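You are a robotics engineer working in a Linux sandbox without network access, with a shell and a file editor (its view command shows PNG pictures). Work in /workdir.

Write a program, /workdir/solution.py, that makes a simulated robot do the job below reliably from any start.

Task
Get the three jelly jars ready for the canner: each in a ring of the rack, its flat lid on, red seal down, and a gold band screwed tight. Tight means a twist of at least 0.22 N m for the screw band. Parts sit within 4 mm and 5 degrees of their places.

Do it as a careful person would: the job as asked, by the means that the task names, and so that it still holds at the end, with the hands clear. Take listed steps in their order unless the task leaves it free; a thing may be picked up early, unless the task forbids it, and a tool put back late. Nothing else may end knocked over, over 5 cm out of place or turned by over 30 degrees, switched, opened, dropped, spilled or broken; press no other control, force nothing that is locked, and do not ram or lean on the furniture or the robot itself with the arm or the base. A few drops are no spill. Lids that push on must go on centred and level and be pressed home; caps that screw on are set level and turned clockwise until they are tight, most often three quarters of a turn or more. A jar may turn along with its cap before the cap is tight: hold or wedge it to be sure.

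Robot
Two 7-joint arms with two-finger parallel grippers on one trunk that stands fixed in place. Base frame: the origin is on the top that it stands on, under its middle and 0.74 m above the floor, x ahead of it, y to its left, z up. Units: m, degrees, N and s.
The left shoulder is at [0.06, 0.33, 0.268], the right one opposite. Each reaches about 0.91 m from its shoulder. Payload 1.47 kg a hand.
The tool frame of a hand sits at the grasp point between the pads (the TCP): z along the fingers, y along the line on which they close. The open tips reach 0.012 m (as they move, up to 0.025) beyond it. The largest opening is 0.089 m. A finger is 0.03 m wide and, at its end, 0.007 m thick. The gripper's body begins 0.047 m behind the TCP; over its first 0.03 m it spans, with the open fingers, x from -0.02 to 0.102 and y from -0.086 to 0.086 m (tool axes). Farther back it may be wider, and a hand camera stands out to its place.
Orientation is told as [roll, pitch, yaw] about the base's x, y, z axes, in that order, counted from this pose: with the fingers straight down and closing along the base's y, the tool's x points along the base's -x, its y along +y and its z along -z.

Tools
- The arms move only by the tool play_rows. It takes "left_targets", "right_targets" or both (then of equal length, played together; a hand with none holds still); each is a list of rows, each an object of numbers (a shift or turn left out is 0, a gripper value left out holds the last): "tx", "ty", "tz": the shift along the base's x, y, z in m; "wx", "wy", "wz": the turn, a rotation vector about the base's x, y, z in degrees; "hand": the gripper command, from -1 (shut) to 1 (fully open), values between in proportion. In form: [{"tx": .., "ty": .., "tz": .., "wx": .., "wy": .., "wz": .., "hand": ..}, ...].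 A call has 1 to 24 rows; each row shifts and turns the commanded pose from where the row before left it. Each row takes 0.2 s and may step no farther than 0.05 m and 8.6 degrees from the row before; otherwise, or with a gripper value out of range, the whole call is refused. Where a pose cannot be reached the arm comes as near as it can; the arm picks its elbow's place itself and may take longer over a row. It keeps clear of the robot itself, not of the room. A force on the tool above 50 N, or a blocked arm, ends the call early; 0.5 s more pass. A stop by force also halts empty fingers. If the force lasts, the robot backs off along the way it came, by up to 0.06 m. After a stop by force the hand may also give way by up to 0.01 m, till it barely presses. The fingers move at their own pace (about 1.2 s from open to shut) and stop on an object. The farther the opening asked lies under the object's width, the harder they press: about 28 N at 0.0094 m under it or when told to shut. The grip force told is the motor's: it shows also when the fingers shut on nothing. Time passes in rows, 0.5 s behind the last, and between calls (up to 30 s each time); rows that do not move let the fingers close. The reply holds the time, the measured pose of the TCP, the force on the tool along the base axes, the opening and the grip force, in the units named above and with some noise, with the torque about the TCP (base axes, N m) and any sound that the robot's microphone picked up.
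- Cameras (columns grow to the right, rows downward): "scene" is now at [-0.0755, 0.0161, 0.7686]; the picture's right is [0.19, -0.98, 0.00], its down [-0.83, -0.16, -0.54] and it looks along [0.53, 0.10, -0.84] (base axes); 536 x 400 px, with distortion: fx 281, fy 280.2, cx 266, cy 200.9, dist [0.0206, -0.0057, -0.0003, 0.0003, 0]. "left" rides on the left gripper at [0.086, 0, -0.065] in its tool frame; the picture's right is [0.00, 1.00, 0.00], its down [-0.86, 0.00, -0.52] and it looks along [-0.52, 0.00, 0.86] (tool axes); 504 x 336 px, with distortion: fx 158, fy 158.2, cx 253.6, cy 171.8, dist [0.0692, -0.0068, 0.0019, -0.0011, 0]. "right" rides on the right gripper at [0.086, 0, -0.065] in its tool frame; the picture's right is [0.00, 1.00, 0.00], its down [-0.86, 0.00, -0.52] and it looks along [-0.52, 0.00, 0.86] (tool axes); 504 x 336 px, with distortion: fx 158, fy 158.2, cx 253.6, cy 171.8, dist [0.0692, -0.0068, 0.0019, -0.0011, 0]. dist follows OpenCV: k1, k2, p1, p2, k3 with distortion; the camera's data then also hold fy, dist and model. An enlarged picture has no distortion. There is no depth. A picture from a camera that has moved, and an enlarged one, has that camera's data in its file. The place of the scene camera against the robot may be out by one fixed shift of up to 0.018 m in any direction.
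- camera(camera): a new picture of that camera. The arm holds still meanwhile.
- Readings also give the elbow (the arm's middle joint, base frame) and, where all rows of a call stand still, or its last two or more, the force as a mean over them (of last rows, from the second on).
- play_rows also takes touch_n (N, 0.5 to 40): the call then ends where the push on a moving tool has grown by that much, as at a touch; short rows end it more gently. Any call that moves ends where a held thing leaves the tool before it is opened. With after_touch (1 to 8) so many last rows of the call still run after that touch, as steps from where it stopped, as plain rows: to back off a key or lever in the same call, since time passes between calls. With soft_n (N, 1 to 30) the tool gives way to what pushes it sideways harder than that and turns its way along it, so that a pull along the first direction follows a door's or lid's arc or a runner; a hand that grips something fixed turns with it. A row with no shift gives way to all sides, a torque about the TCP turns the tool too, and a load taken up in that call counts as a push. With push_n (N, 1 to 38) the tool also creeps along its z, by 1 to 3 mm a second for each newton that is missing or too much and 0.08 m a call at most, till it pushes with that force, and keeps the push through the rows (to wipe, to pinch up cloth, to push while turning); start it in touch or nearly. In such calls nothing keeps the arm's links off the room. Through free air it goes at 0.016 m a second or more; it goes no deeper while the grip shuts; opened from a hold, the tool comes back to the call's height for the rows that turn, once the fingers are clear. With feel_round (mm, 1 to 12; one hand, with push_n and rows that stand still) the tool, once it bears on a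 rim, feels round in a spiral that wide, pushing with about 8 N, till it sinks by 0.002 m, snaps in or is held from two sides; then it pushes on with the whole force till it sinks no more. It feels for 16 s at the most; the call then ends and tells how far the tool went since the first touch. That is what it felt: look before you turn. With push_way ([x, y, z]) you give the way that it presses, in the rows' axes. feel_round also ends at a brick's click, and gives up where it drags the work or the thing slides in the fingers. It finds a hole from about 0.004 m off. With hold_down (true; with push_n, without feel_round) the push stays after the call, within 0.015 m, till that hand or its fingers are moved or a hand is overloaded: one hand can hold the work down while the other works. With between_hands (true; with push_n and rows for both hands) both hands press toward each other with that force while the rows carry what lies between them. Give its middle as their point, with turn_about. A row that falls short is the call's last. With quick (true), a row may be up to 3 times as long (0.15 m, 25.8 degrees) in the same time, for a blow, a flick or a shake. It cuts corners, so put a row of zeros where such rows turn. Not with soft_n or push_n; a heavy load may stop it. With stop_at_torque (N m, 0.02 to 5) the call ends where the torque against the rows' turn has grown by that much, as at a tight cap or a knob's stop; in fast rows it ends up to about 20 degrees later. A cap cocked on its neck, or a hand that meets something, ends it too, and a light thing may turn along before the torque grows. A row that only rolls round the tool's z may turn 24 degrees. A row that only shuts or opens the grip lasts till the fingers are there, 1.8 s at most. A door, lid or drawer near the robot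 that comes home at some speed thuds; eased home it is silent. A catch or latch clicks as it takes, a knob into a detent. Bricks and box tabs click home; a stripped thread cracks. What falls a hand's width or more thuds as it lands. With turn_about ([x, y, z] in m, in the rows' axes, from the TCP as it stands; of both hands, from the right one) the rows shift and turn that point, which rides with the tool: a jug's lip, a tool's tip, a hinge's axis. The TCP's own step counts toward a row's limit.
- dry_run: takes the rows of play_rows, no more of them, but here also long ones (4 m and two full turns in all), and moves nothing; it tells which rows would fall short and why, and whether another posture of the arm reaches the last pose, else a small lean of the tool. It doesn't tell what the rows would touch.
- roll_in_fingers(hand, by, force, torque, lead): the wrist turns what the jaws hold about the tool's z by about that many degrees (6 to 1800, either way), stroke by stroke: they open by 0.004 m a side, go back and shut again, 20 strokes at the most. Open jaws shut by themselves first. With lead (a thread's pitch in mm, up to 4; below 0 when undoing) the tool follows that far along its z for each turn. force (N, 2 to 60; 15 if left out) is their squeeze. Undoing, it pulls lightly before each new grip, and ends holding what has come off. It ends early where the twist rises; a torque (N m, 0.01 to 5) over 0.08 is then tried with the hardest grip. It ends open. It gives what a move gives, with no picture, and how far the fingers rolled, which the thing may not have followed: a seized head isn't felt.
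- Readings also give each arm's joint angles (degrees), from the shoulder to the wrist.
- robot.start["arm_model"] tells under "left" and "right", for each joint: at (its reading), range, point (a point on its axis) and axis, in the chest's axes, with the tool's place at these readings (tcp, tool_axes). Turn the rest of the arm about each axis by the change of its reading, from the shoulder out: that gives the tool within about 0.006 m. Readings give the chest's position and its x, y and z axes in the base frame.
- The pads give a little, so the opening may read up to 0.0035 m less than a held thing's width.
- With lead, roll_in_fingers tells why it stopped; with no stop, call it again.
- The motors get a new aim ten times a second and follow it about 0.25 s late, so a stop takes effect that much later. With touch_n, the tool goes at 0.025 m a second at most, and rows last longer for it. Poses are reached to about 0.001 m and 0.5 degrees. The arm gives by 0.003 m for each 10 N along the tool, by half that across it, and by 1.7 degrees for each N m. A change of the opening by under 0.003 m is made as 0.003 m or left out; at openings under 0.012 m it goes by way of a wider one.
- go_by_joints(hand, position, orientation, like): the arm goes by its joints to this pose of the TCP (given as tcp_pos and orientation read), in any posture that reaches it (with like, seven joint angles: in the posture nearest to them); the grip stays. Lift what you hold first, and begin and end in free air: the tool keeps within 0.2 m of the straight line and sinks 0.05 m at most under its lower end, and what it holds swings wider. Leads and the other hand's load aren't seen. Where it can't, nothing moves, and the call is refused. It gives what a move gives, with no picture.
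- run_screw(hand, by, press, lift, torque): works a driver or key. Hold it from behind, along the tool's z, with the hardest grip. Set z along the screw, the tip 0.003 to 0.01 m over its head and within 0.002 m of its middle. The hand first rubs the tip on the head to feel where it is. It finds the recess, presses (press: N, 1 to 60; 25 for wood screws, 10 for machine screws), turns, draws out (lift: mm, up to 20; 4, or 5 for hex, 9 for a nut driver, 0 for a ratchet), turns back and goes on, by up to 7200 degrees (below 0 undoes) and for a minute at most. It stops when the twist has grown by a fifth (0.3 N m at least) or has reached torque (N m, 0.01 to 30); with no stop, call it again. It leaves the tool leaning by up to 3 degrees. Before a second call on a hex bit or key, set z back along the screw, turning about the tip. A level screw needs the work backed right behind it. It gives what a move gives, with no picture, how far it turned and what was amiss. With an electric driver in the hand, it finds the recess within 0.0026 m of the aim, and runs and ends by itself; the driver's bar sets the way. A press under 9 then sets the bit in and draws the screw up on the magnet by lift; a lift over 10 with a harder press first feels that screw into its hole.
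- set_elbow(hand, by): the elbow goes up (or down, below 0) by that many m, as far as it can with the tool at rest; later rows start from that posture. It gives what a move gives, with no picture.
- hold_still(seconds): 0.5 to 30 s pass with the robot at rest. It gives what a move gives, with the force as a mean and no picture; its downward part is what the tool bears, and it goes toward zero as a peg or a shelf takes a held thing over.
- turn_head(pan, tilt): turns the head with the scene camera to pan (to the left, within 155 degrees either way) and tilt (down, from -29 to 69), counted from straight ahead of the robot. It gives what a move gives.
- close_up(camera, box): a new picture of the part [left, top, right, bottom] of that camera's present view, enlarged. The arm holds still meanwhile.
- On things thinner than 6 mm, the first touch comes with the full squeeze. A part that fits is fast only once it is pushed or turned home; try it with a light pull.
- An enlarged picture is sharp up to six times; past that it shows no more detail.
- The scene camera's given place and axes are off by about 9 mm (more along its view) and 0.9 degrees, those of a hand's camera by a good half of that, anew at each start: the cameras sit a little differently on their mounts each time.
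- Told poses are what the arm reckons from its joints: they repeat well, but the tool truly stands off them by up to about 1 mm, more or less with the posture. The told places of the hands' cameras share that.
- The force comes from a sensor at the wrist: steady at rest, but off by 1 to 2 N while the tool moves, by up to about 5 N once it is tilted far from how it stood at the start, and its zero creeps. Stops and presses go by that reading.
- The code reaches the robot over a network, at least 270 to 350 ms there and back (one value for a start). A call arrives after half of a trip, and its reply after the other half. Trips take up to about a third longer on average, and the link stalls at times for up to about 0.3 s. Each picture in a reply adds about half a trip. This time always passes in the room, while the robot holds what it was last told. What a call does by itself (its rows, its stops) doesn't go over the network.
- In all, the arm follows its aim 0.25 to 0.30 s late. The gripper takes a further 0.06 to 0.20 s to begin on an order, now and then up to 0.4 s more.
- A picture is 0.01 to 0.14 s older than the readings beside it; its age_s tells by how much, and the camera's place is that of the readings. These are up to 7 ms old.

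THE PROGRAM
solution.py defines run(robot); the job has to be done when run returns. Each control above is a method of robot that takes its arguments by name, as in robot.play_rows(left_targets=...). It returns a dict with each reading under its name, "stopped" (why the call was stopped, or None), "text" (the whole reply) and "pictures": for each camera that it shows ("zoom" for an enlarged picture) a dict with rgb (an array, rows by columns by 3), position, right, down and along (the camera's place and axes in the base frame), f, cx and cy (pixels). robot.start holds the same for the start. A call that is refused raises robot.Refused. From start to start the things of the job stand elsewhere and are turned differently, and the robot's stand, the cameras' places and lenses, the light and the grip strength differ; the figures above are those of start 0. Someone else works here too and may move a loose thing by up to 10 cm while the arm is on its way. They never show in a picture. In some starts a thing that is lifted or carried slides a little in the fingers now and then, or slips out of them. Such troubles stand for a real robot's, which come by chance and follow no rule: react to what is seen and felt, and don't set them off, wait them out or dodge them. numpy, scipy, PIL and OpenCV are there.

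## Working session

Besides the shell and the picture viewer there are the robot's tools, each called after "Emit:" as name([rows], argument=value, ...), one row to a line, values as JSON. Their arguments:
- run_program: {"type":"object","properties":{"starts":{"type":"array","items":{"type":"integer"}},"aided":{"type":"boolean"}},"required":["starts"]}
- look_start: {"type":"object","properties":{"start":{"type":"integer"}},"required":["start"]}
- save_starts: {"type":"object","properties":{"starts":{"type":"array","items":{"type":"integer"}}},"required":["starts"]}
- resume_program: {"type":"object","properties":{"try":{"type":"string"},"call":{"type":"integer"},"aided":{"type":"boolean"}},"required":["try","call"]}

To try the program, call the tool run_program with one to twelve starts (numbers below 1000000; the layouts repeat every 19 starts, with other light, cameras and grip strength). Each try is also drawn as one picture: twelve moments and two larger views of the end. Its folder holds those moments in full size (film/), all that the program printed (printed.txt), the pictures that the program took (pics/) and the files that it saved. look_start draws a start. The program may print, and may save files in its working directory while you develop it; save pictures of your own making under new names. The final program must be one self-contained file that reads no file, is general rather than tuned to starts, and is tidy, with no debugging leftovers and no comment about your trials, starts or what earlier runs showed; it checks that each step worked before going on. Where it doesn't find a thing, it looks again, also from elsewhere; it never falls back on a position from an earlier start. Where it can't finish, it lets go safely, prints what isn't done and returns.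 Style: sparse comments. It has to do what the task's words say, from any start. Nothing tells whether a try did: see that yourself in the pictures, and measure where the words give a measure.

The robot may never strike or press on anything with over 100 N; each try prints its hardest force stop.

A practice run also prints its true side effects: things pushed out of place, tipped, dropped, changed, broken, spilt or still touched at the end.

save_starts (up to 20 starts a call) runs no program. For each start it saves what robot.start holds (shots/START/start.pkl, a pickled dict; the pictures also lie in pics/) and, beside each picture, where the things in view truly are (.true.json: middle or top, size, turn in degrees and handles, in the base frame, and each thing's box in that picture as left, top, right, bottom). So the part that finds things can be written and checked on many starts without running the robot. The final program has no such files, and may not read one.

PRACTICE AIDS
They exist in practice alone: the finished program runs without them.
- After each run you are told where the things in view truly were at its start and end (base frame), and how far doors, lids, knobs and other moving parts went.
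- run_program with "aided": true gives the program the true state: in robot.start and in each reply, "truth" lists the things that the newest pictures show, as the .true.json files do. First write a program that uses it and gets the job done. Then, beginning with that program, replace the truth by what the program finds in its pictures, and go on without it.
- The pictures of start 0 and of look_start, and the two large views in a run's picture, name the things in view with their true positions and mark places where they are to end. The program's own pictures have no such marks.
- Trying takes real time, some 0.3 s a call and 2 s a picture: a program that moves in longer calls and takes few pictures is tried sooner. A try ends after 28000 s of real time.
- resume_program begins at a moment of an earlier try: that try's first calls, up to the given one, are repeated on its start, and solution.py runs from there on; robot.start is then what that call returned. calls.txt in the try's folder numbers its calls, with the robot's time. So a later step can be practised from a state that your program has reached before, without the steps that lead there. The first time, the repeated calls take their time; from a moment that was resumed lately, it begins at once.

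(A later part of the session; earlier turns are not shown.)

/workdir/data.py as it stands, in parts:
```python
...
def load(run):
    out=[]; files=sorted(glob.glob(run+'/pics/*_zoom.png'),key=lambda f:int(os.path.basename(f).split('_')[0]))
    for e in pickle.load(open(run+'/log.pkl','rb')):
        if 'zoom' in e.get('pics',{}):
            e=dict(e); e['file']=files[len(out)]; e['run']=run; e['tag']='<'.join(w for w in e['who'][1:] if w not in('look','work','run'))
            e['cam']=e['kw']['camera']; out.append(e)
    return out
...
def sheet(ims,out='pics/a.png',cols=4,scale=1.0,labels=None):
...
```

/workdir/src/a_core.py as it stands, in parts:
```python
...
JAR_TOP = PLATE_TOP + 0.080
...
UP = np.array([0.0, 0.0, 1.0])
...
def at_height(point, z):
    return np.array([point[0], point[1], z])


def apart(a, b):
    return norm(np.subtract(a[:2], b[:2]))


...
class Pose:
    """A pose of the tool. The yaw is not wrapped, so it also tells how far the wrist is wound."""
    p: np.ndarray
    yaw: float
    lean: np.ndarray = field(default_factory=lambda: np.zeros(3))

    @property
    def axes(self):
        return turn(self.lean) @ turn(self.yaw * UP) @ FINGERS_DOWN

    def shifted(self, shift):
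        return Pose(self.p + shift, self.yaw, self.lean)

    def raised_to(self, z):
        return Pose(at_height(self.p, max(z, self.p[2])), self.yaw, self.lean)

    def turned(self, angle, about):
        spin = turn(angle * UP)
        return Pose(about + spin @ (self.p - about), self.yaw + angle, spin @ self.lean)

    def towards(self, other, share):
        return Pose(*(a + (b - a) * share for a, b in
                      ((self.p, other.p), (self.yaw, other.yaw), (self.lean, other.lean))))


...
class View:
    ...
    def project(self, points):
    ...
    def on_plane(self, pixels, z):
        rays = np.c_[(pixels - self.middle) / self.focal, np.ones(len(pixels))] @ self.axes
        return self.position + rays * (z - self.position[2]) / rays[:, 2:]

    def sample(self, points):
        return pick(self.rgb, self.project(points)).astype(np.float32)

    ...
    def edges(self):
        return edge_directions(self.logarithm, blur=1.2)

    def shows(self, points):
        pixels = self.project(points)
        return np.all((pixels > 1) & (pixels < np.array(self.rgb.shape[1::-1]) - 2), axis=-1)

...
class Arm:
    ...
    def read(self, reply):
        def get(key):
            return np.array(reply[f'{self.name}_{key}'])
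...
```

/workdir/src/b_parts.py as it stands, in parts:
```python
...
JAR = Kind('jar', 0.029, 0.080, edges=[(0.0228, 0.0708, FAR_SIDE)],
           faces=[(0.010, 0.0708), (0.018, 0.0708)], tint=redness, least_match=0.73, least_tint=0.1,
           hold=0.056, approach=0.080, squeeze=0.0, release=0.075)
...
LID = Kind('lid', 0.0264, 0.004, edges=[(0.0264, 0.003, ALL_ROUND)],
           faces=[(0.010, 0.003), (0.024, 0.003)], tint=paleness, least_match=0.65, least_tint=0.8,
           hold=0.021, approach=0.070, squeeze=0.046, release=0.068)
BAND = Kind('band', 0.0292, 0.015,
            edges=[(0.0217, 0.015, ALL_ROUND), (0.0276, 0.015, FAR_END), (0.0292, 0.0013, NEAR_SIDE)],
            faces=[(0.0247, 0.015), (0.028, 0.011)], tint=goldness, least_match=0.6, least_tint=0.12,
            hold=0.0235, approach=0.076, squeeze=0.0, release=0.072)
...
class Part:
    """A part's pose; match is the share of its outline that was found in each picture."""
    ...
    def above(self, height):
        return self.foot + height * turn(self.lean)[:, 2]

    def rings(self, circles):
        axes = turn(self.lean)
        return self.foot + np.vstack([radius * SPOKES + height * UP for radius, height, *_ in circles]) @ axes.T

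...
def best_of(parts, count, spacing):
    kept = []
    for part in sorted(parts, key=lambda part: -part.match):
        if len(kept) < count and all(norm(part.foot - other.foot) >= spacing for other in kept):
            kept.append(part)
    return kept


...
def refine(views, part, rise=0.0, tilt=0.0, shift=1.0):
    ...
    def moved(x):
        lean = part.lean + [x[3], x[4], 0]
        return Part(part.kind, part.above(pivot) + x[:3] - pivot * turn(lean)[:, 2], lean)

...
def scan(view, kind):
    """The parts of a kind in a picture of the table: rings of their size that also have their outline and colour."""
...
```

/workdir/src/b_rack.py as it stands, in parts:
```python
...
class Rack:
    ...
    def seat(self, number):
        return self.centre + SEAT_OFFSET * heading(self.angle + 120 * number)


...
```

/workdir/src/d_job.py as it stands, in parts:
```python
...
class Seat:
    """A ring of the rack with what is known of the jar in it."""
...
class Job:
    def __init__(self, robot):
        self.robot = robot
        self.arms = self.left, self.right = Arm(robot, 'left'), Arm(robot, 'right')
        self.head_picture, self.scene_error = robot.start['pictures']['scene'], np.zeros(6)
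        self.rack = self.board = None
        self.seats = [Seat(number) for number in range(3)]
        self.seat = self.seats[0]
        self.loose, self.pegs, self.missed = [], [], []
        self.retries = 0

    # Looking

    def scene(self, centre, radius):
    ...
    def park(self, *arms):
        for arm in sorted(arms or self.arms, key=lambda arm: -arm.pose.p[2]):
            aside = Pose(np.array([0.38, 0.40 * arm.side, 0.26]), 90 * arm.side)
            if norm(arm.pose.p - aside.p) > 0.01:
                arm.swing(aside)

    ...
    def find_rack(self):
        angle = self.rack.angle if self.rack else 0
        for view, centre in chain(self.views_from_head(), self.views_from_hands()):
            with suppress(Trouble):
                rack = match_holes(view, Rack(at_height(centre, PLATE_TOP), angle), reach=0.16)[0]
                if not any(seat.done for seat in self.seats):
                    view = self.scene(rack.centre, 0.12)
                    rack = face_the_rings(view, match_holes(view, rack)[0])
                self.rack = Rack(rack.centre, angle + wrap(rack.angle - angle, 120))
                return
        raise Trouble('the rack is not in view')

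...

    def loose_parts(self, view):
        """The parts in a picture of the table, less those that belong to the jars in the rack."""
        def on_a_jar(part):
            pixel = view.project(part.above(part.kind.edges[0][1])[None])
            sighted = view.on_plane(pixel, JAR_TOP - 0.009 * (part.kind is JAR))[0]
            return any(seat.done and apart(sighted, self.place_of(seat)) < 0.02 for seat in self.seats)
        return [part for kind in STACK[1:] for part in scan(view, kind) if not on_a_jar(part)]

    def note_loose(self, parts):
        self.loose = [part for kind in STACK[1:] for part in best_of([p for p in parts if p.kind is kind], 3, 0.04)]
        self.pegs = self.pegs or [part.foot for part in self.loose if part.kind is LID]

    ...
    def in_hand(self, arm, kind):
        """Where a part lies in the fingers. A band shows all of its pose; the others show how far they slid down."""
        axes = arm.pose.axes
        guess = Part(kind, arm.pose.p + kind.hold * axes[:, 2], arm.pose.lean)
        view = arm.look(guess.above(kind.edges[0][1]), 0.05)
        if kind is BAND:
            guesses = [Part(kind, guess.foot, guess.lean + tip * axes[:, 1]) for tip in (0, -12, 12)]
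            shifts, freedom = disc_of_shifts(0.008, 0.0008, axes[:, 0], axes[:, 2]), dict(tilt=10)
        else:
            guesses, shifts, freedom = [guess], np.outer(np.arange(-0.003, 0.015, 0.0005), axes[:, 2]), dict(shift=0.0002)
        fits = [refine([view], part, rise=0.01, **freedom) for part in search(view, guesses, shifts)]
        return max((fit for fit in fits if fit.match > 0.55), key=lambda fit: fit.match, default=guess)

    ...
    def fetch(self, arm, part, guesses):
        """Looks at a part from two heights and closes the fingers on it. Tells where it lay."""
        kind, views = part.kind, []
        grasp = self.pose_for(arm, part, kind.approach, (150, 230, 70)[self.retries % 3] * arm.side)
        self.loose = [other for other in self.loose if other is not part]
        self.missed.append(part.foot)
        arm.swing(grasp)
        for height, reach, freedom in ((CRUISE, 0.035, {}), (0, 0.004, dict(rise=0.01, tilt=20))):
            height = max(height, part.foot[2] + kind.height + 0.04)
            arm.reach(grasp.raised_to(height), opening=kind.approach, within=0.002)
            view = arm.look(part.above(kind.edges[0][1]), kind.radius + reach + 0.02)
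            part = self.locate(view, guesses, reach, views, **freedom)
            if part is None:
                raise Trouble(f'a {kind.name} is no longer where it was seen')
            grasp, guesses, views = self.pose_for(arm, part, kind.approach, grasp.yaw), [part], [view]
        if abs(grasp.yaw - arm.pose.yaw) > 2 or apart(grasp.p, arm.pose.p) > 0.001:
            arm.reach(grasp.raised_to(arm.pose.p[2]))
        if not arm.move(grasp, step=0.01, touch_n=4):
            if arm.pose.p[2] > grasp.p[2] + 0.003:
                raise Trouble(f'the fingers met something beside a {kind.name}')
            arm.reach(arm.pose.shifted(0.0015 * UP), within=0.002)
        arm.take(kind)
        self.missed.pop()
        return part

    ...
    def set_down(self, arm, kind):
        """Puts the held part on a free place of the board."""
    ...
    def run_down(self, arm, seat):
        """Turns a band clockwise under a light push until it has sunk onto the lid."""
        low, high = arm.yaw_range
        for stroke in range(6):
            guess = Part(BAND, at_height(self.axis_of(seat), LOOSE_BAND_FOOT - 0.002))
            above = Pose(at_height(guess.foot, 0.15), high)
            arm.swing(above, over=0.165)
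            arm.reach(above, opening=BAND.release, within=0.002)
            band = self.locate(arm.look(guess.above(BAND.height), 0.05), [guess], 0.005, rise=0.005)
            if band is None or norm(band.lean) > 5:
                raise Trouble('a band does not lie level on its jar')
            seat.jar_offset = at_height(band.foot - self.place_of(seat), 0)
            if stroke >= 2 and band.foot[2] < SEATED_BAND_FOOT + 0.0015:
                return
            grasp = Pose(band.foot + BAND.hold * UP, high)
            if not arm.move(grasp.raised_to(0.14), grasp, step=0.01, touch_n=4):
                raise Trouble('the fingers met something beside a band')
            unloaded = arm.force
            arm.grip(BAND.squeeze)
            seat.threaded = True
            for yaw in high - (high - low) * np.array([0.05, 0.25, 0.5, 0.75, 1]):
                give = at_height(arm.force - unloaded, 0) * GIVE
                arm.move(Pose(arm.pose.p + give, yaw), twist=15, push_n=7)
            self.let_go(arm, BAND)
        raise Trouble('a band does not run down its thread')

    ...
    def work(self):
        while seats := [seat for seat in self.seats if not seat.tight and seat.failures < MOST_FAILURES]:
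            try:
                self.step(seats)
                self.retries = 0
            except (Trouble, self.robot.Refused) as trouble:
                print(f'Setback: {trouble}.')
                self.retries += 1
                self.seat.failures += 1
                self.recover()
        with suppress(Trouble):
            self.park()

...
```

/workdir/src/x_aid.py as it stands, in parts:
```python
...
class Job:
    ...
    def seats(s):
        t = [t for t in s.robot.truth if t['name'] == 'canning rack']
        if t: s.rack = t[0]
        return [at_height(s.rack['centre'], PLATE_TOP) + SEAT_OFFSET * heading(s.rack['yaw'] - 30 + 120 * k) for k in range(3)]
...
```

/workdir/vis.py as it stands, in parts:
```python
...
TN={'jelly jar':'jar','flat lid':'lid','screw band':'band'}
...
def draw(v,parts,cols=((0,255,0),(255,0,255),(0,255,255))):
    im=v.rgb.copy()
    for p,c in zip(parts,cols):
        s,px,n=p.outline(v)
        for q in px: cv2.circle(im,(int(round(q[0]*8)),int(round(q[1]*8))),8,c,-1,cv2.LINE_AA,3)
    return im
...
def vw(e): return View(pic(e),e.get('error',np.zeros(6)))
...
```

```bash
cd /workdir && cat t.py old_scan.py data.py; cat src/z_dbg.py src/z_drop.py src/z_stop.py src/y_stop.py
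```

```text
import vis
from vis import *
from multiprocessing import Pool
exec(open('old_scan.py').read(),vis.__dict__)
def do(run):
    out=[]; D=[e for e in load(run) if e['tag'].startswith(('views_from_head<survey','views_from_hands'))]
    H=[e for e in D if 'hands' in e['tag']][:8]
    D=[e for e in D if 'head' in e['tag']]; D=D[:3]+D[-3:]+(D[9:12] if len(D)>15 else [])+H
    for e in D:
        v=vw(e)
        T=[t for t in e['truth'] if t['name'] in TN]
        for k in (JAR,LID,BAND):
            for name,f in (('old',vis.old_scan),('new',scan)):
                P=best_of(f(v,k),9,0.03)
                TT=[t for t in T if TN[t['name']]==k.name]
                def px(t): return v.project(np.array(t['centre'])+(k.edges[0][1]-k.height/2)*UP)
                def d(p,t): return apart(v.on_plane(px(t)[None],p.above(k.edges[0][1])[2])[0],p.above(k.edges[0][1]))
                for t in TT:
                    if t['centre'][2]<0.056 and t['tilt']<30 and v.shows(Part(k,np.array(t['centre'])-k.height/2*UP).rings([(k.radius+.003,k.edges[0][1])])).all():
                        m=[p.match for p in P if d(p,t)<0.012]
                        out.append((name,k.name,e['cam']=='scene','hit' if m else 'miss',run,e['n'],t['centre'],t['tilt'],max(m,default=0)))
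                for p in P:
                    if all(d(p,t)>=0.012 for t in TT): out.append((name,k.name,e['cam']=='scene','false',run,e['n'],p.foot.round(3),0,p.match))
    return out
with Pool(2) as P: R=sum(P.map(do,sorted(glob.glob('runs/02[2-8]_*'))),[])
from collections import Counter
for k,c in sorted(Counter(r[:4] for r in R).items()): print(k,c)
pickle.dump(R,open('/tmp/R.pkl','wb'))
def old_scan(view, kind):
    """The parts of a kind in a picture of the table: blobs of their colour that also have their outline."""
    step, level = 0.002, PEG_TOP if kind is LID else BOARD_TOP
    grid = plane_grid(*WORK_AREA, level + kind.edges[0][1], step)
    colours = view.sample(grid)
    weight = kind.tint(colours) ** 2 * view.shows(grid) * (1 if kind is BAND else colours.max(-1))
    reach = round(1.4 * kind.radius / step)
    distance = step * np.hypot(*np.mgrid[-reach:reach + 1, -reach:reach + 1])
    inside, around = distance < kind.radius, (distance >= kind.radius) & (distance < 1.4 * kind.radius)
    blobs = cv2.filter2D(weight, -1, inside / inside.sum() - around / around.sum())
    peaks = (blobs == cv2.dilate(blobs, np.ones((15, 15)))) & (blobs > 0.03 * weight.max())
    found = []
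    for peak in grid[peaks][np.argsort(-blobs[peaks])[:12]]:
        found += search(view, resting_poses(kind, peak, [level]), disc_of_shifts(0.02, 0.0015))
    return [part for part in found if view.shows(part.rings(kind.edges)).all() and part.is_in(view)]
import pickle,glob,os,numpy as np
from PIL import Image
def load(run):
    out=[]; files=sorted(glob.glob(run+'/pics/*_zoom.png'),key=lambda f:int(os.path.basename(f).split('_')[0]))
    for e in pickle.load(open(run+'/log.pkl','rb')):
        if 'zoom' in e.get('pics',{}):
            e=dict(e); e['file']=files[len(out)]; e['run']=run; e['tag']='<'.join(w for w in e['who'][1:] if w not in('look','work','run'))
            e['cam']=e['kw']['camera']; out.append(e)
    return out
def pic(e):
    p=dict(e['pics']['zoom']); p['rgb']=np.array(Image.open(e['file']).convert('RGB')); return p
def sheet(ims,out='pics/a.png',cols=4,scale=1.0,labels=None):
    from PIL import ImageDraw
    ims=[Image.fromarray(np.clip(i,0,255).astype(np.uint8)).convert('RGB') if isinstance(i,np.ndarray) else i for i in ims]
    ims=[im.resize((int(im.width*scale),int(im.height*scale)),Image.LANCZOS) for im in ims]
    W=max(i.width for i in ims);H=max(i.height for i in ims); rows=(len(ims)+cols-1)//cols
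    M=Image.new('RGB',(W*cols,H*rows))
    for k,im in enumerate(ims):
        M.paste(im,((k%cols)*W,(k//cols)*H))
        if labels: ImageDraw.Draw(M).text(((k%cols)*W+3,(k//cols)*H+3),str(labels[k]),fill=(0,255,0))
    M.save(out)
import pickle as _pickle, sys as _sys, traceback as _tb
def _fmt(v):
    if isinstance(v, Part): return f"<{v.kind.name} {(v.foot*1000).round(1).tolist()} lean{v.lean[:2].round(1).tolist()} m{v.match:.2f}>"
    if isinstance(v, Pose): return f"<pose {(v.p*1000).round(1).tolist()} yaw{v.yaw:.0f} lean{v.lean[:2].round().tolist()}>"
    if isinstance(v, (list, tuple)): return '[' + ' '.join(map(_fmt, v)) + ']'
    if isinstance(v, (Arm, Kind)): return v.name
    if isinstance(v, Seat): return f"seat{v.number}"
    if isinstance(v, np.ndarray): return str(v.round(4).tolist())
    if isinstance(v, float): return f"{v:.4f}"
    if isinstance(v, View): return 'view'
    return str(v)
class _Spy:
    def __init__(s, robot):
        s._r = robot; s.start = robot.start; s.Refused = robot.Refused; s.n = 0; s.log = []; s.truth = robot.start.get('truth', []); s.state = {}
        s.trace = open('trace.txt', 'w')
    def note(s, *a):
        print('   #', *a, file=s.trace, flush=True)
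    def __getattr__(s, name):
        f = getattr(s._r, name)
        def call(**kw):
            who = []; fr = _sys._getframe(1)
            while fr and fr.f_code.co_name != 'work':
                if not fr.f_code.co_name.startswith(('_w', '<')): who.append(fr.f_code.co_name)
                fr = fr.f_back
            r = f(**kw); s.n += 1
            s.truth = r.get('truth', s.truth)
            if 'left_tcp_pos' in r: s.state = {k: v for k, v in r.items() if k not in ('pictures', 'text', 'truth')}
            e = dict(n=s.n, name=name, who=who[:5], kw={k: v for k, v in kw.items() if 'targets' not in k}, state=s.state, truth=s.truth)
            for k, p in r.get('pictures', {}).items():
                e.setdefault('pics', {})[k] = {a: b for a, b in p.items() if a != 'rgb'}
            if 'camera' in kw and JOB: e['error'] = JOB[0].scene_error if kw['camera'] == 'scene' else getattr(JOB[0], kw['camera']).camera_error
            s.log.append(e)
            h = kw.get('hand') or ('left' if 'left_targets' in kw else 'right' if 'right_targets' in kw else None)
            line = f"{s.n} {name} {'<'.join(who[:4])} {e['kw'] if name not in ('go_by_joints', 'close_up') else ''}"
            if h:
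                extra = [l for l in r['text'].split('\n') if not l.startswith(('left_', 'right_', 'chest', 'head', 'clock', 'stopped')) and 'allow a turn' not in l]
                line += f" t{r['clock']} {h[0]} {r[h+'_tcp_pos']} {r[h+'_orientation']} F{r[h+'_force']} T{r[h+'_wrist_torque']} w{r[h+'_grip_width']} g{r[h+'_gripper_force']} q{[round(v) for v in r[h+'_joint angles']]} {(r['stopped'] or '')[:90]} {extra or ''}"
                near = [t for t in s.truth if t['name'] in ('jelly jar', 'flat lid', 'screw band') and apart(t['centre'], r[h+'_tcp_pos']) < 0.03]
                if near: line += '\n        ' + ' | '.join(f"{t['name'].split()[1]} {t['centre']} y{t['yaw']} t{t['tilt']}" for t in near)
            print(line, file=s.trace, flush=True)
            return r
        return call
JOB = []
def _watch(name, show=None):
    f = Job.__dict__[name]; static = isinstance(f, staticmethod); f = f.__func__ if static else f
    def _w(*a, **k):
        if not static and not JOB: JOB.append(a[0])
        try:
            r = f(*a, **k)
        except Trouble as e:
            SPY.note(name, 'TROUBLE', e); raise
        SPY.note(name, *[_fmt(v) for v in a[1 - static:] if isinstance(v, (Arm, Kind, Seat))], '->', _fmt(show(a[0]) if show else r))
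        return r
    setattr(Job, name, staticmethod(_w) if static else _w)
for _n in ('park', 'locate', 'inspect', 'in_hand', 'pose_for', 'lower', 'check', 'sits_right', 'next_pair', 'fetch', 'deliver', 'set_down', 'run_down', 'tighten', 'recover', 'serve', 'find_stray', 'rescue'):
    _watch(_n)
_watch('note_loose', lambda j: j.loose)
_watch('get_bearings', lambda j: [j.rack.centre, j.rack.angle, j.board.centre, j.board.half, j.scene_error, j.left.camera_error, j.right.camera_error])
def _plain(v):
    if isinstance(v, Kind): return ('K', v.name)
    if isinstance(v, (Part, Seat, Rack, Board, Pose)): return ('O', type(v).__name__, {k: _plain(x) for k, x in v.__dict__.items()})
    if isinstance(v, list): return [_plain(x) for x in v]
    if isinstance(v, dict): return {k: (('Z', x.shape) if k == 'rgb' else _plain(x)) for k, x in v.items()}
    return v
def _rich(v):
    if isinstance(v, tuple) and v and isinstance(v[0], str):
        if v[0] == 'K': return {k.name: k for k in STACK[1:]}[v[1]]
        if v[0] == 'Z': return np.zeros(v[1], np.uint8)
        o = object.__new__(globals()[v[1]]); o.__dict__.update({k: _rich(x) for k, x in v[2].items()}); return o
    if isinstance(v, list): return [_rich(x) for x in v]
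    if isinstance(v, dict): return {k: _rich(x) for k, x in v.items()}
    return v
STATES = {}
_step = Job.step
def _wstep(self, seats):
    STATES[SPY.n] = [_plain({k: v for k, v in o.__dict__.items() if k not in ('robot', 'arms', 'left', 'right', 'seat')}) for o in (self, *self.arms)]
    SPY.note('STEP at call', SPY.n, [(s.done and s.done.name, s.tight) for s in self.seats])
    return _step(self, seats)
Job.step = _wstep
if 'RESUME' in globals():
    def _init(self, robot):
        import base64
        n, (j, l, r) = _pickle.loads(base64.b64decode(RESUME)); SPY.n = n
        self.__dict__.update(_rich(j)); self.robot = robot
        self.arms = self.left, self.right = object.__new__(Arm), object.__new__(Arm)
        for a, d in zip(self.arms, (l, r)): a.__dict__.update(_rich(d)); a.robot = robot
    Job.__init__ = _init
_run = run
def run(robot):
    global SPY
    SPY = _Spy(robot)
    try:
        _run(SPY)
    except Exception:
        _tb.print_exc(); print(_tb.format_exc()[-600:])
    finally:
        _pickle.dump(SPY.log, open('log.pkl', 'wb')); _pickle.dump(STATES, open('states.pkl', 'wb'))
_survey = Job.survey
def _wsurvey(self):
    _survey(self); self.scene(MIDDLE, 0.36); _drops['before'] = SPY.truth
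Job.survey = _wsurvey
_carry = Job.carry
_drops = {}
def _dropper(self, arm, kind, goal, over):
    import random
    if 'rng' not in _drops: _drops['rng'] = random.Random(int(abs(self.scene_error[0]) * 1e7) + SEED)
    rng = _drops['rng']; key = (kind.name, self.seat.number)
    if kind.name in DROP and key not in _drops and apart(goal, self.rack.centre) < 0.07:
        _drops[key] = 1
        share = rng.uniform(*SHARE)
        p = at_height(arm.pose.p + share * (goal - arm.pose.p), over + kind.hold)
        near = apart(p, self.rack.centre) < 0.12
        yaw = rng.uniform(*arm.yaw_range)
        lean = (rng.uniform(0, 8) if near else rng.uniform(*LEAN)) * heading(yaw + rng.choice((90, -90)))
        pose = Pose(p, yaw, lean)
        if not arm.can_take(pose) or self.clearance(p + hand_outline(0.075) @ pose.axes.T, p) < 0.005: pose = Pose(p, arm.pose.yaw)
        if kind is LID:
            for _ in range(200):
                q = arm.pose.p + rng.uniform(0.05, 0.11) * heading(rng.uniform(0, 360))
                if (self.board.outside(q) > -0.02 or _ > 100) and q[0] < 0.6 and q[1] < 0.42 and all(apart(q, o.foot) > 0.07 for o in self.loose) and apart(q, self.rack.centre) > 0.13 and all(apart(q, o) > 0.045 for o in self.pegs): break
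            pose = Pose(at_height(q, p[2]), arm.pose.yaw); p = pose.p
        arm.travel(pose, p[2], step=0.02, within=0.003)
        if kind is LID: arm.move(Pose(at_height(p, 0.018), pose.yaw), step=0.01, touch_n=2)
        arm.grip(0.075); arm.read(self.robot.hold_still(seconds=2))
        arm.move(arm.pose.raised_to(0.19))
        self.park(); self.scene(MIDDLE, 0.36)
        t = [t for t in SPY.truth if kind.name in t['name'] and all(norm(np.subtract(t['centre'], u['centre'])) > 0.004 for u in _drops['before'])]
        t = t[0] if t else None
        print('drop', kind.name, p[:2].round(3), '->', t and (t['centre'], t['tilt']), 'call', SPY.n)
        self.seat.failures -= 1
        raise Trouble('x')
    return _carry(self, arm, kind, goal, over)
Job.carry = _dropper
_step3 = Job.step
def _giveup(self, seats):
    if self.retries > 5 or len(seats) < 3: print('GIVE UP'); raise KeyboardInterrupt
    return _step3(self, seats)
Job.step = _giveup
_step2 = Job.step
def _stopper(self, seats):
    if all(s.has(STOP_AT) for s in self.seats): raise KeyboardInterrupt
    return _step2(self, seats)
Job.step = _stopper
_run2 = run
def run(robot):
    with suppress(KeyboardInterrupt): _run2(robot)
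STOP_AT = BAND; DROP = ('lid','band'); SHARE = (0.0, 0.85); LEAN = (0, 10); SEED = 1
```

```bash
cd /workdir && python3 - <<'P'
import pickle
from collections import Counter
R=pickle.load(open('/tmp/R.pkl','rb'))
for k,c in sorted(Counter(r[:4] for r in R).items()): print(k,c)
for r in R:
    if r[3]!='hit' and r[0]=='new': print(r[1:4], r[4][5:], *r[5:8], round(r[8],2))
import numpy as np
for k in ('jar','lid','band'):
    for nm in ('old','new'):
        m=[r[8] for r in R if r[0]==nm and r[1]==k and r[3]=='hit']
        print(k,nm,np.percentile(m,[0,2,10,50]).round(2))
P
cat vis.py
```

```text
('new', 'band', False, 'hit') 41
('new', 'band', True, 'false') 2
('new', 'band', True, 'hit') 274
('new', 'band', True, 'miss') 1
('new', 'jar', False, 'false') 1
('new', 'jar', True, 'false') 6
('new', 'jar', True, 'hit') 165
('new', 'lid', False, 'false') 4
('new', 'lid', False, 'hit') 21
('new', 'lid', True, 'false') 15
('new', 'lid', True, 'hit') 315
('new', 'lid', True, 'miss') 4
('old', 'band', False, 'false') 2
('old', 'band', False, 'hit') 41
('old', 'band', True, 'hit') 270
('old', 'band', True, 'miss') 5
('old', 'jar', False, 'false') 1
('old', 'jar', True, 'false') 2
('old', 'jar', True, 'hit') 165
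('old', 'lid', False, 'hit') 20
('old', 'lid', False, 'miss') 1
('old', 'lid', True, 'hit') 315
('old', 'lid', True, 'miss') 4
('lid', True, 'false') 022_start13 25 [0.396 0.263 0.028] 0 0.96
('lid', True, 'false') 022_start13 26 [0.396 0.264 0.028] 0 0.98
('lid', True, 'false') 022_start13 26 [0.565 0.318 0.028] 0 0.83
('lid', True, 'false') 022_start13 26 [0.587 0.327 0.008] 0 0.77
('lid', True, 'false') 022_start13 306 [0.566 0.318 0.028] 0 0.83
('lid', True, 'false') 022_start13 103 [0.396 0.263 0.028] 0 0.96
('lid', True, 'false') 022_start13 104 [0.396 0.263 0.028] 0 0.97
('lid', True, 'false') 022_start13 104 [0.565 0.318 0.028] 0 0.84
('lid', True, 'false') 022_start13 104 [0.587 0.327 0.008] 0 0.77
('lid', False, 'false') 022_start15 105 [0.411 0.18  0.028] 0 0.99
('band', True, 'false') 022_start16 27 [ 0.32  -0.297  0.008] 0 0.62
('jar', True, 'false') 024_start17 331 [0.445 0.076 0.012] 0 0.83
('jar', True, 'false') 024_start17 332 [0.445 0.076 0.012] 0 0.84
('jar', True, 'false') 025_start14 196 [0.445 0.076 0.012] 0 0.8
('jar', True, 'false') 025_start17 84 [0.446 0.074 0.012] 0 0.83
('jar', True, 'false') 025_start17 85 [0.446 0.074 0.012] 0 0.83
('band', True, 'miss') 025_start2 68 [0.546, 0.028, 0.02] 0 0
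('jar', True, 'false') 026_start17 233 [0.446 0.072 0.012] 0 0.82
('jar', False, 'false') 027_start12 221 [0.408 0.155 0.012] 0 0.76
('lid', True, 'false') 027_start3 25 [0.384 0.242 0.028] 0 0.99
('lid', True, 'false') 027_start3 26 [0.384 0.242 0.028] 0 0.99
('lid', True, 'false') 027_start3 341 [0.384 0.242 0.028] 0 0.99
('lid', True, 'false') 027_start3 342 [0.384 0.242 0.028] 0 0.99
('lid', True, 'false') 027_start3 101 [0.384 0.242 0.028] 0 0.99
('lid', True, 'false') 027_start3 102 [0.384 0.242 0.028] 0 0.99
('lid', True, 'miss') 028_start10 352 [0.553, 0.391, 0.002] 0 0
('lid', False, 'false') 028_start10 244 [0.444 0.378 0.028] 0 0.93
('band', True, 'false') 028_start16 27 [ 0.319 -0.295  0.008] 0 0.64
('lid', True, 'miss') 028_start16 270 [0.53, 0.361, 0.011] 25 0
('lid', False, 'false') 028_start16 194 [0.454 0.396 0.028] 0 0.96
('lid', True, 'miss') 028_start4 376 [0.587, 0.276, 0.011] 25 0
('lid', True, 'miss') 028_start4 377 [0.587, 0.276, 0.011] 25 0
('lid', False, 'false') 028_start4 228 [0.342 0.264 0.028] 0 0.98
jar old [0.89 0.9  0.93 0.95]
jar new [0.89 0.9  0.93 0.95]
lid old [0.71 0.88 0.98 0.99]
lid new [0.7  0.85 0.98 0.99]
band old [0.74 0.79 0.83 0.92]
band new [0.75 0.8  0.84 0.92]
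import glob
for f in ['src/a_core.py']+sorted(glob.glob('src/[bc]_*.py')): exec(compile(open(f).read(),f,'exec'))
from data import *
RUNS=['runs/011_start0']+['runs/016_start%d'%k for k in (1,2,3,9,14,18)]
np.set_printoptions(suppress=True,linewidth=200,precision=4)
CAMS=pickle.load(open('cams.pkl','rb'))
TN={'jelly jar':'jar','flat lid':'lid','screw band':'band'}
HT={'jar':.08,'lid':.004,'band':.015}
def view_of(e): return View(pic(e),CAMS[e['run'],e['cam']] if e['cam']!='scene' else np.zeros(6))
def tcp(e): return np.array(e['state'][e['cam']+'_tcp_pos'])
def tool(e): return Rotation.from_euler('xyz',e['state'][e['cam']+'_orientation'],degrees=True).as_matrix()@FINGERS_DOWN
def subject(e):
    v=view_of(e); mid=np.array(v.rgb.shape[1::-1])/2
    T=[t for t in e['truth'] if t['name'] in TN]
    t=min(T,key=lambda t:apart(t['centre'],tcp(e))+0.1*abs(t['centre'][2]-tcp(e)[2]+0.02))
    return TN[t['name']],t
KN={'jar':JAR,'lid':LID,'band':BAND}
def draw(v,parts,cols=((0,255,0),(255,0,255),(0,255,255))):
    im=v.rgb.copy()
    for p,c in zip(parts,cols):
        s,px,n=p.outline(v)
        for q in px: cv2.circle(im,(int(round(q[0]*8)),int(round(q[1]*8))),8,c,-1,cv2.LINE_AA,3)
    return im
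def grid(reach,step,e1=(1,0,0),e2=(0,1,0)):
    g=np.arange(-reach,reach+1e-9,step); a,b=np.meshgrid(g,g); m=np.hypot(a,b)<=reach*1.05
    return a[m][:,None]*np.array(e1)+b[m][:,None]*np.array(e2)
def vw(e): return View(pic(e),e.get('error',np.zeros(6)))
def true_rack(e):
    t=[t for t in e['truth'] if t['name']=='canning rack']
    return Rack(at_height(t[0]['centre'],PLATE_TOP),t[0]['yaw']-30) if t else None
```

```bash
cd /workdir && cat > t3.py <<'P'
import vis
from vis import *
cases=[('022_start13',26,LID),('022_start15',105,LID),('022_start16',27,BAND),('027_start3',25,LID),('028_start10',244,LID),('028_start10',352,LID),('028_start16',270,LID),('028_start4',376,LID),('025_start17',84,JAR)]
ims=[]
for run,n,k in cases:
    e=[e for e in load('runs/'+run) if e['n']==n][0]; v=vw(e)
    P=best_of(scan(v,k),9,0.03)
    ims.append(draw(v,P,[(0,255,0)]*9))
    print(run,n,[(p.foot.round(3).tolist(),round(p.match,2)) for p in P],[(t['centre'],t['tilt']) for t in e['truth'] if TN.get(t['name'])==k.name])
sheet(ims,cols=3,labels=[c[:2] for c in cases])
P
python3 t3.py
```

```text
022_start13 26 [([0.484, 0.176, 0.028], np.float64(0.99)), ([0.484, 0.244, 0.028], np.float64(0.99)), ([0.484, 0.311, 0.028], np.float64(0.98)), ([0.396, 0.264, 0.028], np.float64(0.98)), ([0.565, 0.318, 0.028], np.float64(0.83)), ([0.587, 0.327, 0.008], np.float64(0.77))] [([0.485, 0.175, 0.03], 0), ([0.485, 0.243, 0.03], 0), ([0.485, 0.311, 0.03], 0)]
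022_start15 105 [([0.485, 0.176, 0.028], np.float64(0.99)), ([0.411, 0.18, 0.028], np.float64(0.99))] [([0.485, 0.175, 0.03], 0), ([0.485, 0.243, 0.03], 0), ([0.485, 0.311, 0.03], 0)]
022_start16 27 [([0.32, -0.297, 0.008], np.float64(0.62))] [([0.579, 0.095, 0.02], 0), ([0.342, 0.301, 0.02], 0), ([0.451, 0.407, 0.008], 0)]
027_start3 25 [([0.486, 0.175, 0.028], np.float64(0.99)), ([0.486, 0.243, 0.028], np.float64(0.99)), ([0.384, 0.242, 0.028], np.float64(0.99)), ([0.501, 0.315, 0.008], np.float64(0.72))] [([0.485, 0.175, 0.03], 0), ([0.485, 0.243, 0.03], 0), ([0.485, 0.311, 0.03], 0)]
028_start10 244 [([0.444, 0.378, 0.028], np.float64(0.93)), ([0.551, 0.386, 0.008], np.float64(0.72))] [([0.596, 0.172, 0.009], 19), ([0.427, -0.022, 0.1], 0), ([0.553, 0.391, 0.002], 0)]
028_start10 352 [([0.595, 0.173, 0.008], np.float64(0.71))] [([0.596, 0.172, 0.009], 19), ([0.427, -0.022, 0.1], 0), ([0.553, 0.391, 0.002], 0)]
028_start16 270 [([0.593, 0.175, 0.008], np.float64(0.7))] [([0.592, 0.176, 0.009], 21), ([0.427, -0.023, 0.1], 0), ([0.53, 0.361, 0.011], 25)]
028_start4 376 [([0.481, -0.025, 0.028], np.float64(0.93)), ([0.394, 0.027, 0.028], np.float64(0.92))] [([0.427, -0.021, 0.1], 0), ([0.587, 0.276, 0.011], 25), ([0.349, 0.026, 0.1], 0)]
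025_start17 84 [([0.407, -0.012, 0.012], np.float64(0.93)), ([0.446, 0.074, 0.012], np.float64(0.83))] [([0.427, 0.071, 0.06], 0), ([0.355, -0.261, 0.052], 0), ([0.381, -0.01, 0.088], 1)]
```

View /workdir/pics/a.png

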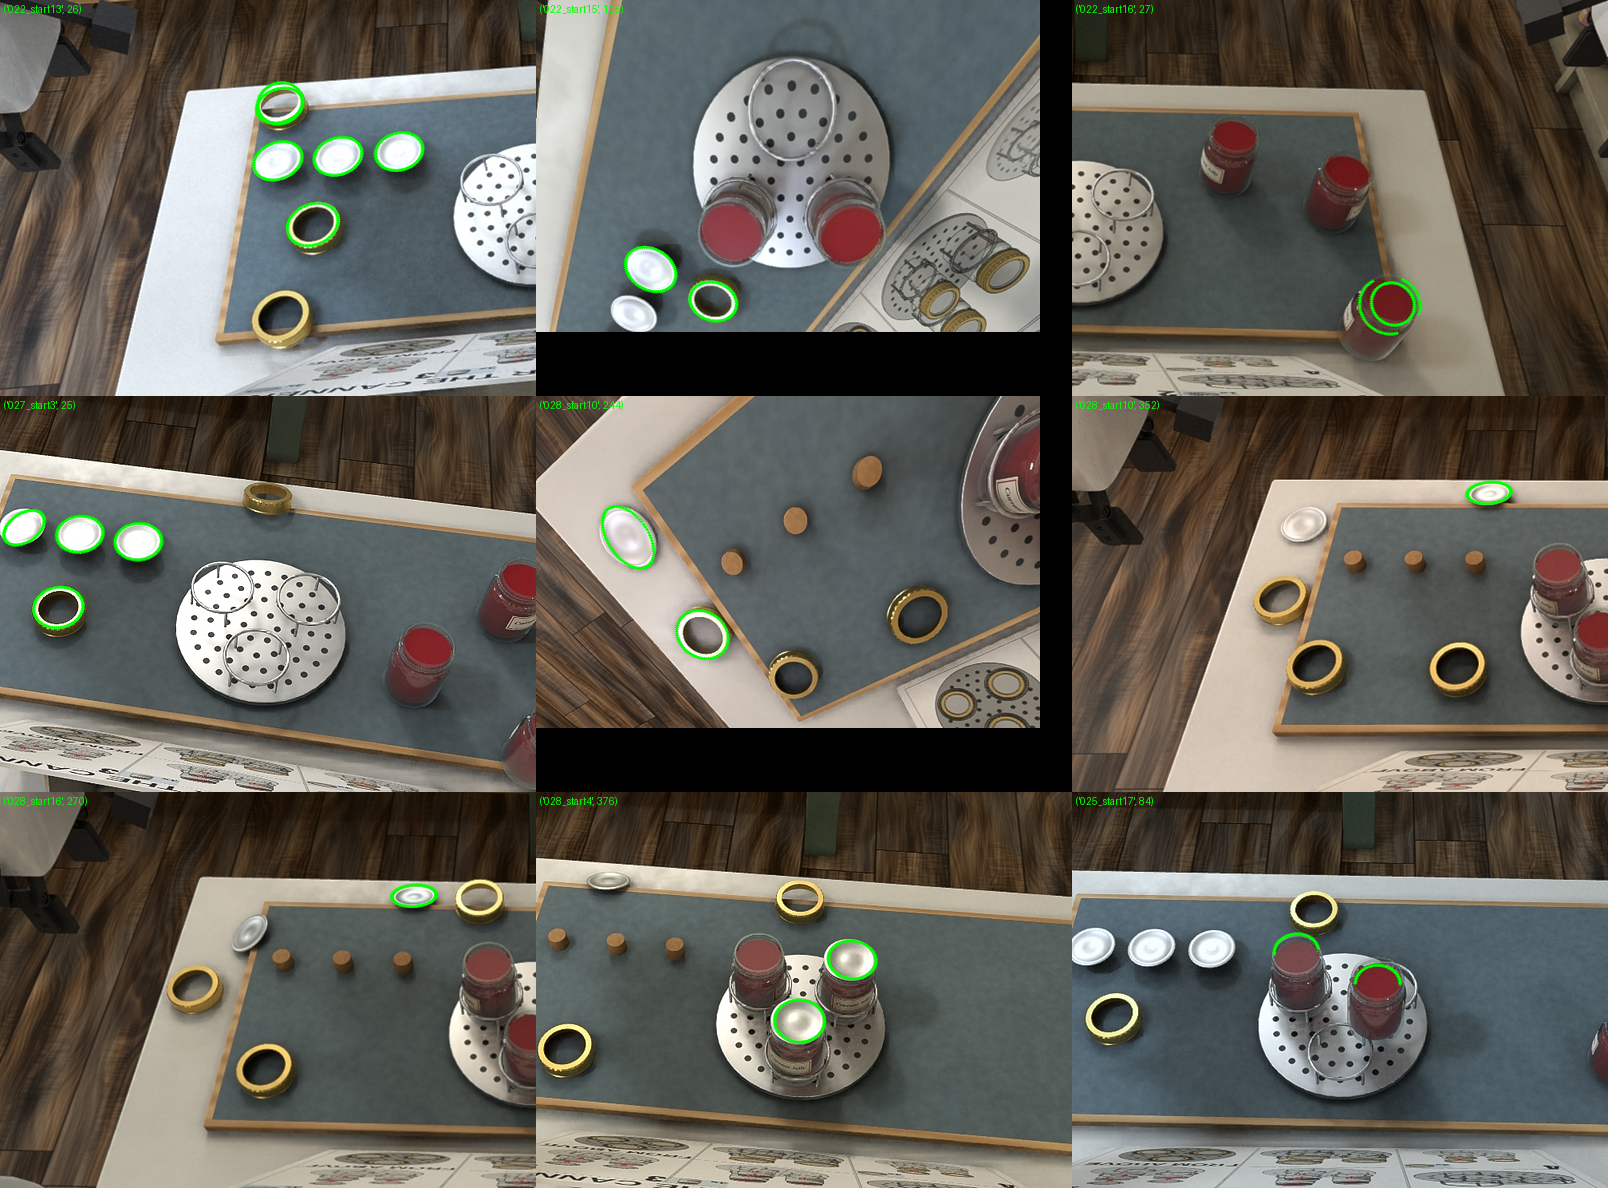

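```bash
cd /workdir && python3 - <<'P'
p='src/d_job.py'; s=open(p).read()
a=s.index("    def loose_parts(self, view):"); b=s.index("    def note_loose(self, parts):")
s=s[:a]+'''    def loose_parts(self, view):
        """The parts in a picture, less those on the jars in the rack. Lids come last, as a band in glare is like one."""
        found, taken = [], [at_height(self.place_of(seat), JAR_TOP - 0.004) for seat in self.seats if seat.done]
        for kind in (JAR, BAND, LID):
            found += [part for part in scan(view, kind) if not any(view.off_sight(part.face, top) < 0.02 for top in taken)]
            taken += [part.face for part in found if part.kind is kind]
        return found

'''+s[b:]
s=s.replace("part.above(kind.edges[0][1])","part.face").replace("guess.above(kind.edges[0][1])","guess.face").replace("guess.above(BAND.height)","guess.face")
open(p,'w').write(s)
p='src/b_parts.py'; s=open(p).read()
s=s.replace('''    def rings(self, circles):''','''    @property
    def face(self):
        """The middle of the face that shows from above."""
        return self.above(self.kind.edges[0][1])

    def rings(self, circles):''')
s=s.replace("part.above(pivot)","part.face")
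open(p,'w').write(s)
p='src/a_core.py'; s=open(p).read()
s=s.replace('''    def sample(self, points):''','''    def off_sight(self, seen, point):
        """How far a point lies from the line of sight through another."""
        return norm(np.cross(point - self.position, seen - self.position)) / norm(seen - self.position)

    def sample(self, points):''')
open(p,'w').write(s)
P
grep -n "edges\[0\]\[1\]\|\.face" src/[abd]_*.py
cat > t.py <<'P'
import vis,sys
from vis import *
from multiprocessing import Pool
exec(open('src/d_job.py').read(),vis.__dict__)
class J:
    def __init__(s,e):
        s.seats=[]
        for t in e['truth']:
            if t['name']=='jelly jar' and abs(t['centre'][2]-0.06)<0.002:
                st=vis.Seat(0,JAR); st.p=np.array(t['centre']); s.seats.append(st)
    def place_of(s,seat): return seat.p
def do(run):
    out=[]; D=[e for e in load(run) if e['tag'].startswith(('views_from_head<survey','views_from_hands'))]
    H=[e for e in D if 'hands' in e['tag']][:8]
    D=[e for e in D if 'head' in e['tag']]; D=D[:3]+D[-3:]+(D[9:12] if len(D)>15 else [])+(D[18:21] if len(D)>24 else [])+H
    for e in D:
        v=vw(e)
        T=[t for t in e['truth'] if t['name'] in TN]
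        A=vis.Job.loose_parts(J(e),v)
        for k in (JAR,LID,BAND):
                name='new'
                P=best_of([p for p in A if p.kind is k],9,0.03)
                TT=[t for t in T if TN[t['name']]==k.name]
                def px(t): return v.project(np.array(t['centre'])+(k.edges[0][1]-k.height/2)*UP)
                def d(p,t): return apart(v.on_plane(px(t)[None],p.above(k.edges[0][1])[2])[0],p.above(k.edges[0][1]))
                for t in TT:
                    if t['centre'][2]<0.056 and t['tilt']<30 and v.shows(Part(k,np.array(t['centre'])-k.height/2*UP).rings([(k.radius+.003,k.edges[0][1])])).all():
                        m=[p.match for p in P if d(p,t)<0.012]
                        out.append((name,k.name,e['cam']=='scene','hit' if m else 'miss',run,e['n'],t['centre'],t['tilt'],max(m,default=0)))
                for p in P:
                    if all(d(p,t)>=0.012 for t in TT if t['centre'][2]<0.056): out.append((name,k.name,e['cam']=='scene','false',run,e['n'],p.foot.round(3),0,p.match))
    return out
with Pool(2) as P: R=sum(P.map(do,sorted(glob.glob(sys.argv[1]))),[])
from collections import Counter
for k,c in sorted(Counter(r[:4] for r in R).items()): print(k,c)
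for r in R:
    if r[3]!='hit': print(r[1:4], r[4][5:], *r[5:8], round(r[8],2))
P
time python3 t.py 'runs/02[2-8]_*'
```

```text
src/b_parts.py:66:        return self.above(self.kind.edges[0][1])
src/b_parts.py:85:        tint = max(self.kind.tint(view.sample(self.rings(self.kind.faces)[None])).mean() for view in views)
src/b_parts.py:122:    pivot = part.kind.edges[0][1]
src/b_parts.py:126:        return Part(part.kind, part.face + x[:3] - pivot * turn(lean)[:, 2], lean)
src/b_parts.py:140:            scale = view.focal[0] / ((part.face - view.position) @ view.axes[2])
src/d_job.py:122:            found += [part for part in scan(view, kind) if not any(view.off_sight(part.face, top) < 0.02 for top in taken)]
src/d_job.py:123:            taken += [part.face for part in found if part.kind is kind]
src/d_job.py:188:        view = arm.look(guess.face, 0.05)
src/d_job.py:314:            view = arm.look(part.face, kind.radius + reach + 0.02)
src/d_job.py:478:            band = self.locate(arm.look(guess.face, 0.05), [guess], 0.005, rise=0.005)
('new', 'band', False, 'hit') 41
('new', 'band', True, 'hit') 359
('new', 'band', True, 'miss') 2
('new', 'jar', False, 'false') 1
('new', 'jar', True, 'false') 13
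('new', 'jar', True, 'hit') 183
('new', 'lid', False, 'hit') 21
('new', 'lid', True, 'hit') 390
('new', 'lid', True, 'miss') 7
('jar', True, 'false') 025_start1 366 [ 0.468 -0.003  0.012] 0 0.73
('jar', True, 'false') 025_start1 368 [ 0.468 -0.003  0.012] 0 0.75
('jar', True, 'false') 025_start1 77 [ 0.469 -0.004  0.012] 0 0.78
('jar', True, 'false') 025_start1 113 [ 0.469 -0.004  0.012] 0 0.78
('jar', True, 'false') 025_start1 115 [ 0.469 -0.004  0.012] 0 0.79
('jar', True, 'false') 025_start17 345 [ 0.407 -0.012  0.012] 0 0.91
('jar', True, 'false') 025_start17 347 [ 0.407 -0.012  0.012] 0 0.92
('jar', True, 'false') 025_start17 84 [ 0.407 -0.012  0.012] 0 0.93
('jar', True, 'false') 025_start17 86 [ 0.407 -0.012  0.012] 0 0.92
('jar', True, 'false') 025_start17 138 [ 0.407 -0.012  0.012] 0 0.92
('jar', True, 'false') 025_start17 140 [ 0.407 -0.012  0.012] 0 0.92
('band', True, 'miss') 025_start2 68 [0.546, 0.028, 0.02] 0 0
('band', True, 'miss') 025_start2 134 [0.546, 0.028, 0.02] 0 0
('jar', True, 'false') 026_start1 105 [ 0.427 -0.093  0.012] 0 0.93
('jar', True, 'false') 026_start1 107 [ 0.427 -0.092  0.012] 0 0.93
('jar', False, 'false') 027_start12 221 [0.408 0.155 0.012] 0 0.76
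('lid', True, 'miss') 028_start10 352 [0.553, 0.391, 0.002] 0 0
('lid', True, 'miss') 028_start16 270 [0.53, 0.361, 0.011] 25 0
('lid', True, 'miss') 028_start16 178 [0.53, 0.361, 0.011] 25 0
('lid', True, 'miss') 028_start4 376 [0.587, 0.276, 0.011] 25 0
('lid', True, 'miss') 028_start4 377 [0.587, 0.276, 0.011] 25 0
('lid', True, 'miss') 028_start4 177 [0.587, 0.276, 0.011] 25 0
('lid', True, 'miss') 028_start4 178 [0.587, 0.276, 0.011] 25 0
real	0m54.965s
user	1m46.374s
sys	0m2.086s
```

```bash
cd /workdir && python3 - <<'P'
p='src/d_job.py'; s=open(p).read()
s=s.replace('''        self.retries = 0

    # Looking''','''        self.retries = 0
        self.mishaps = Trouble, robot.Refused, ValueError, IndexError, cv2.error

    # Looking''')
s=s.replace('''                with suppress(Trouble):
                    self.set_down(arm, arm.carrying)''','''                with suppress(*self.mishaps):
                    self.set_down(arm, arm.carrying)''')
s=s.replace("except (Trouble, self.robot.Refused) as trouble:","except self.mishaps as trouble:")
s=s.replace('''        with suppress(Trouble):
            self.park()

    def left_to_do''','''        with suppress(*self.mishaps):
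            self.park()

    def left_to_do''')
open(p,'w').write(s)
P
./build.sh a_core.py b_parts.py b_rack.py b_toppled.py d_job.py z_dbg.py
```

```text
(no output)
```

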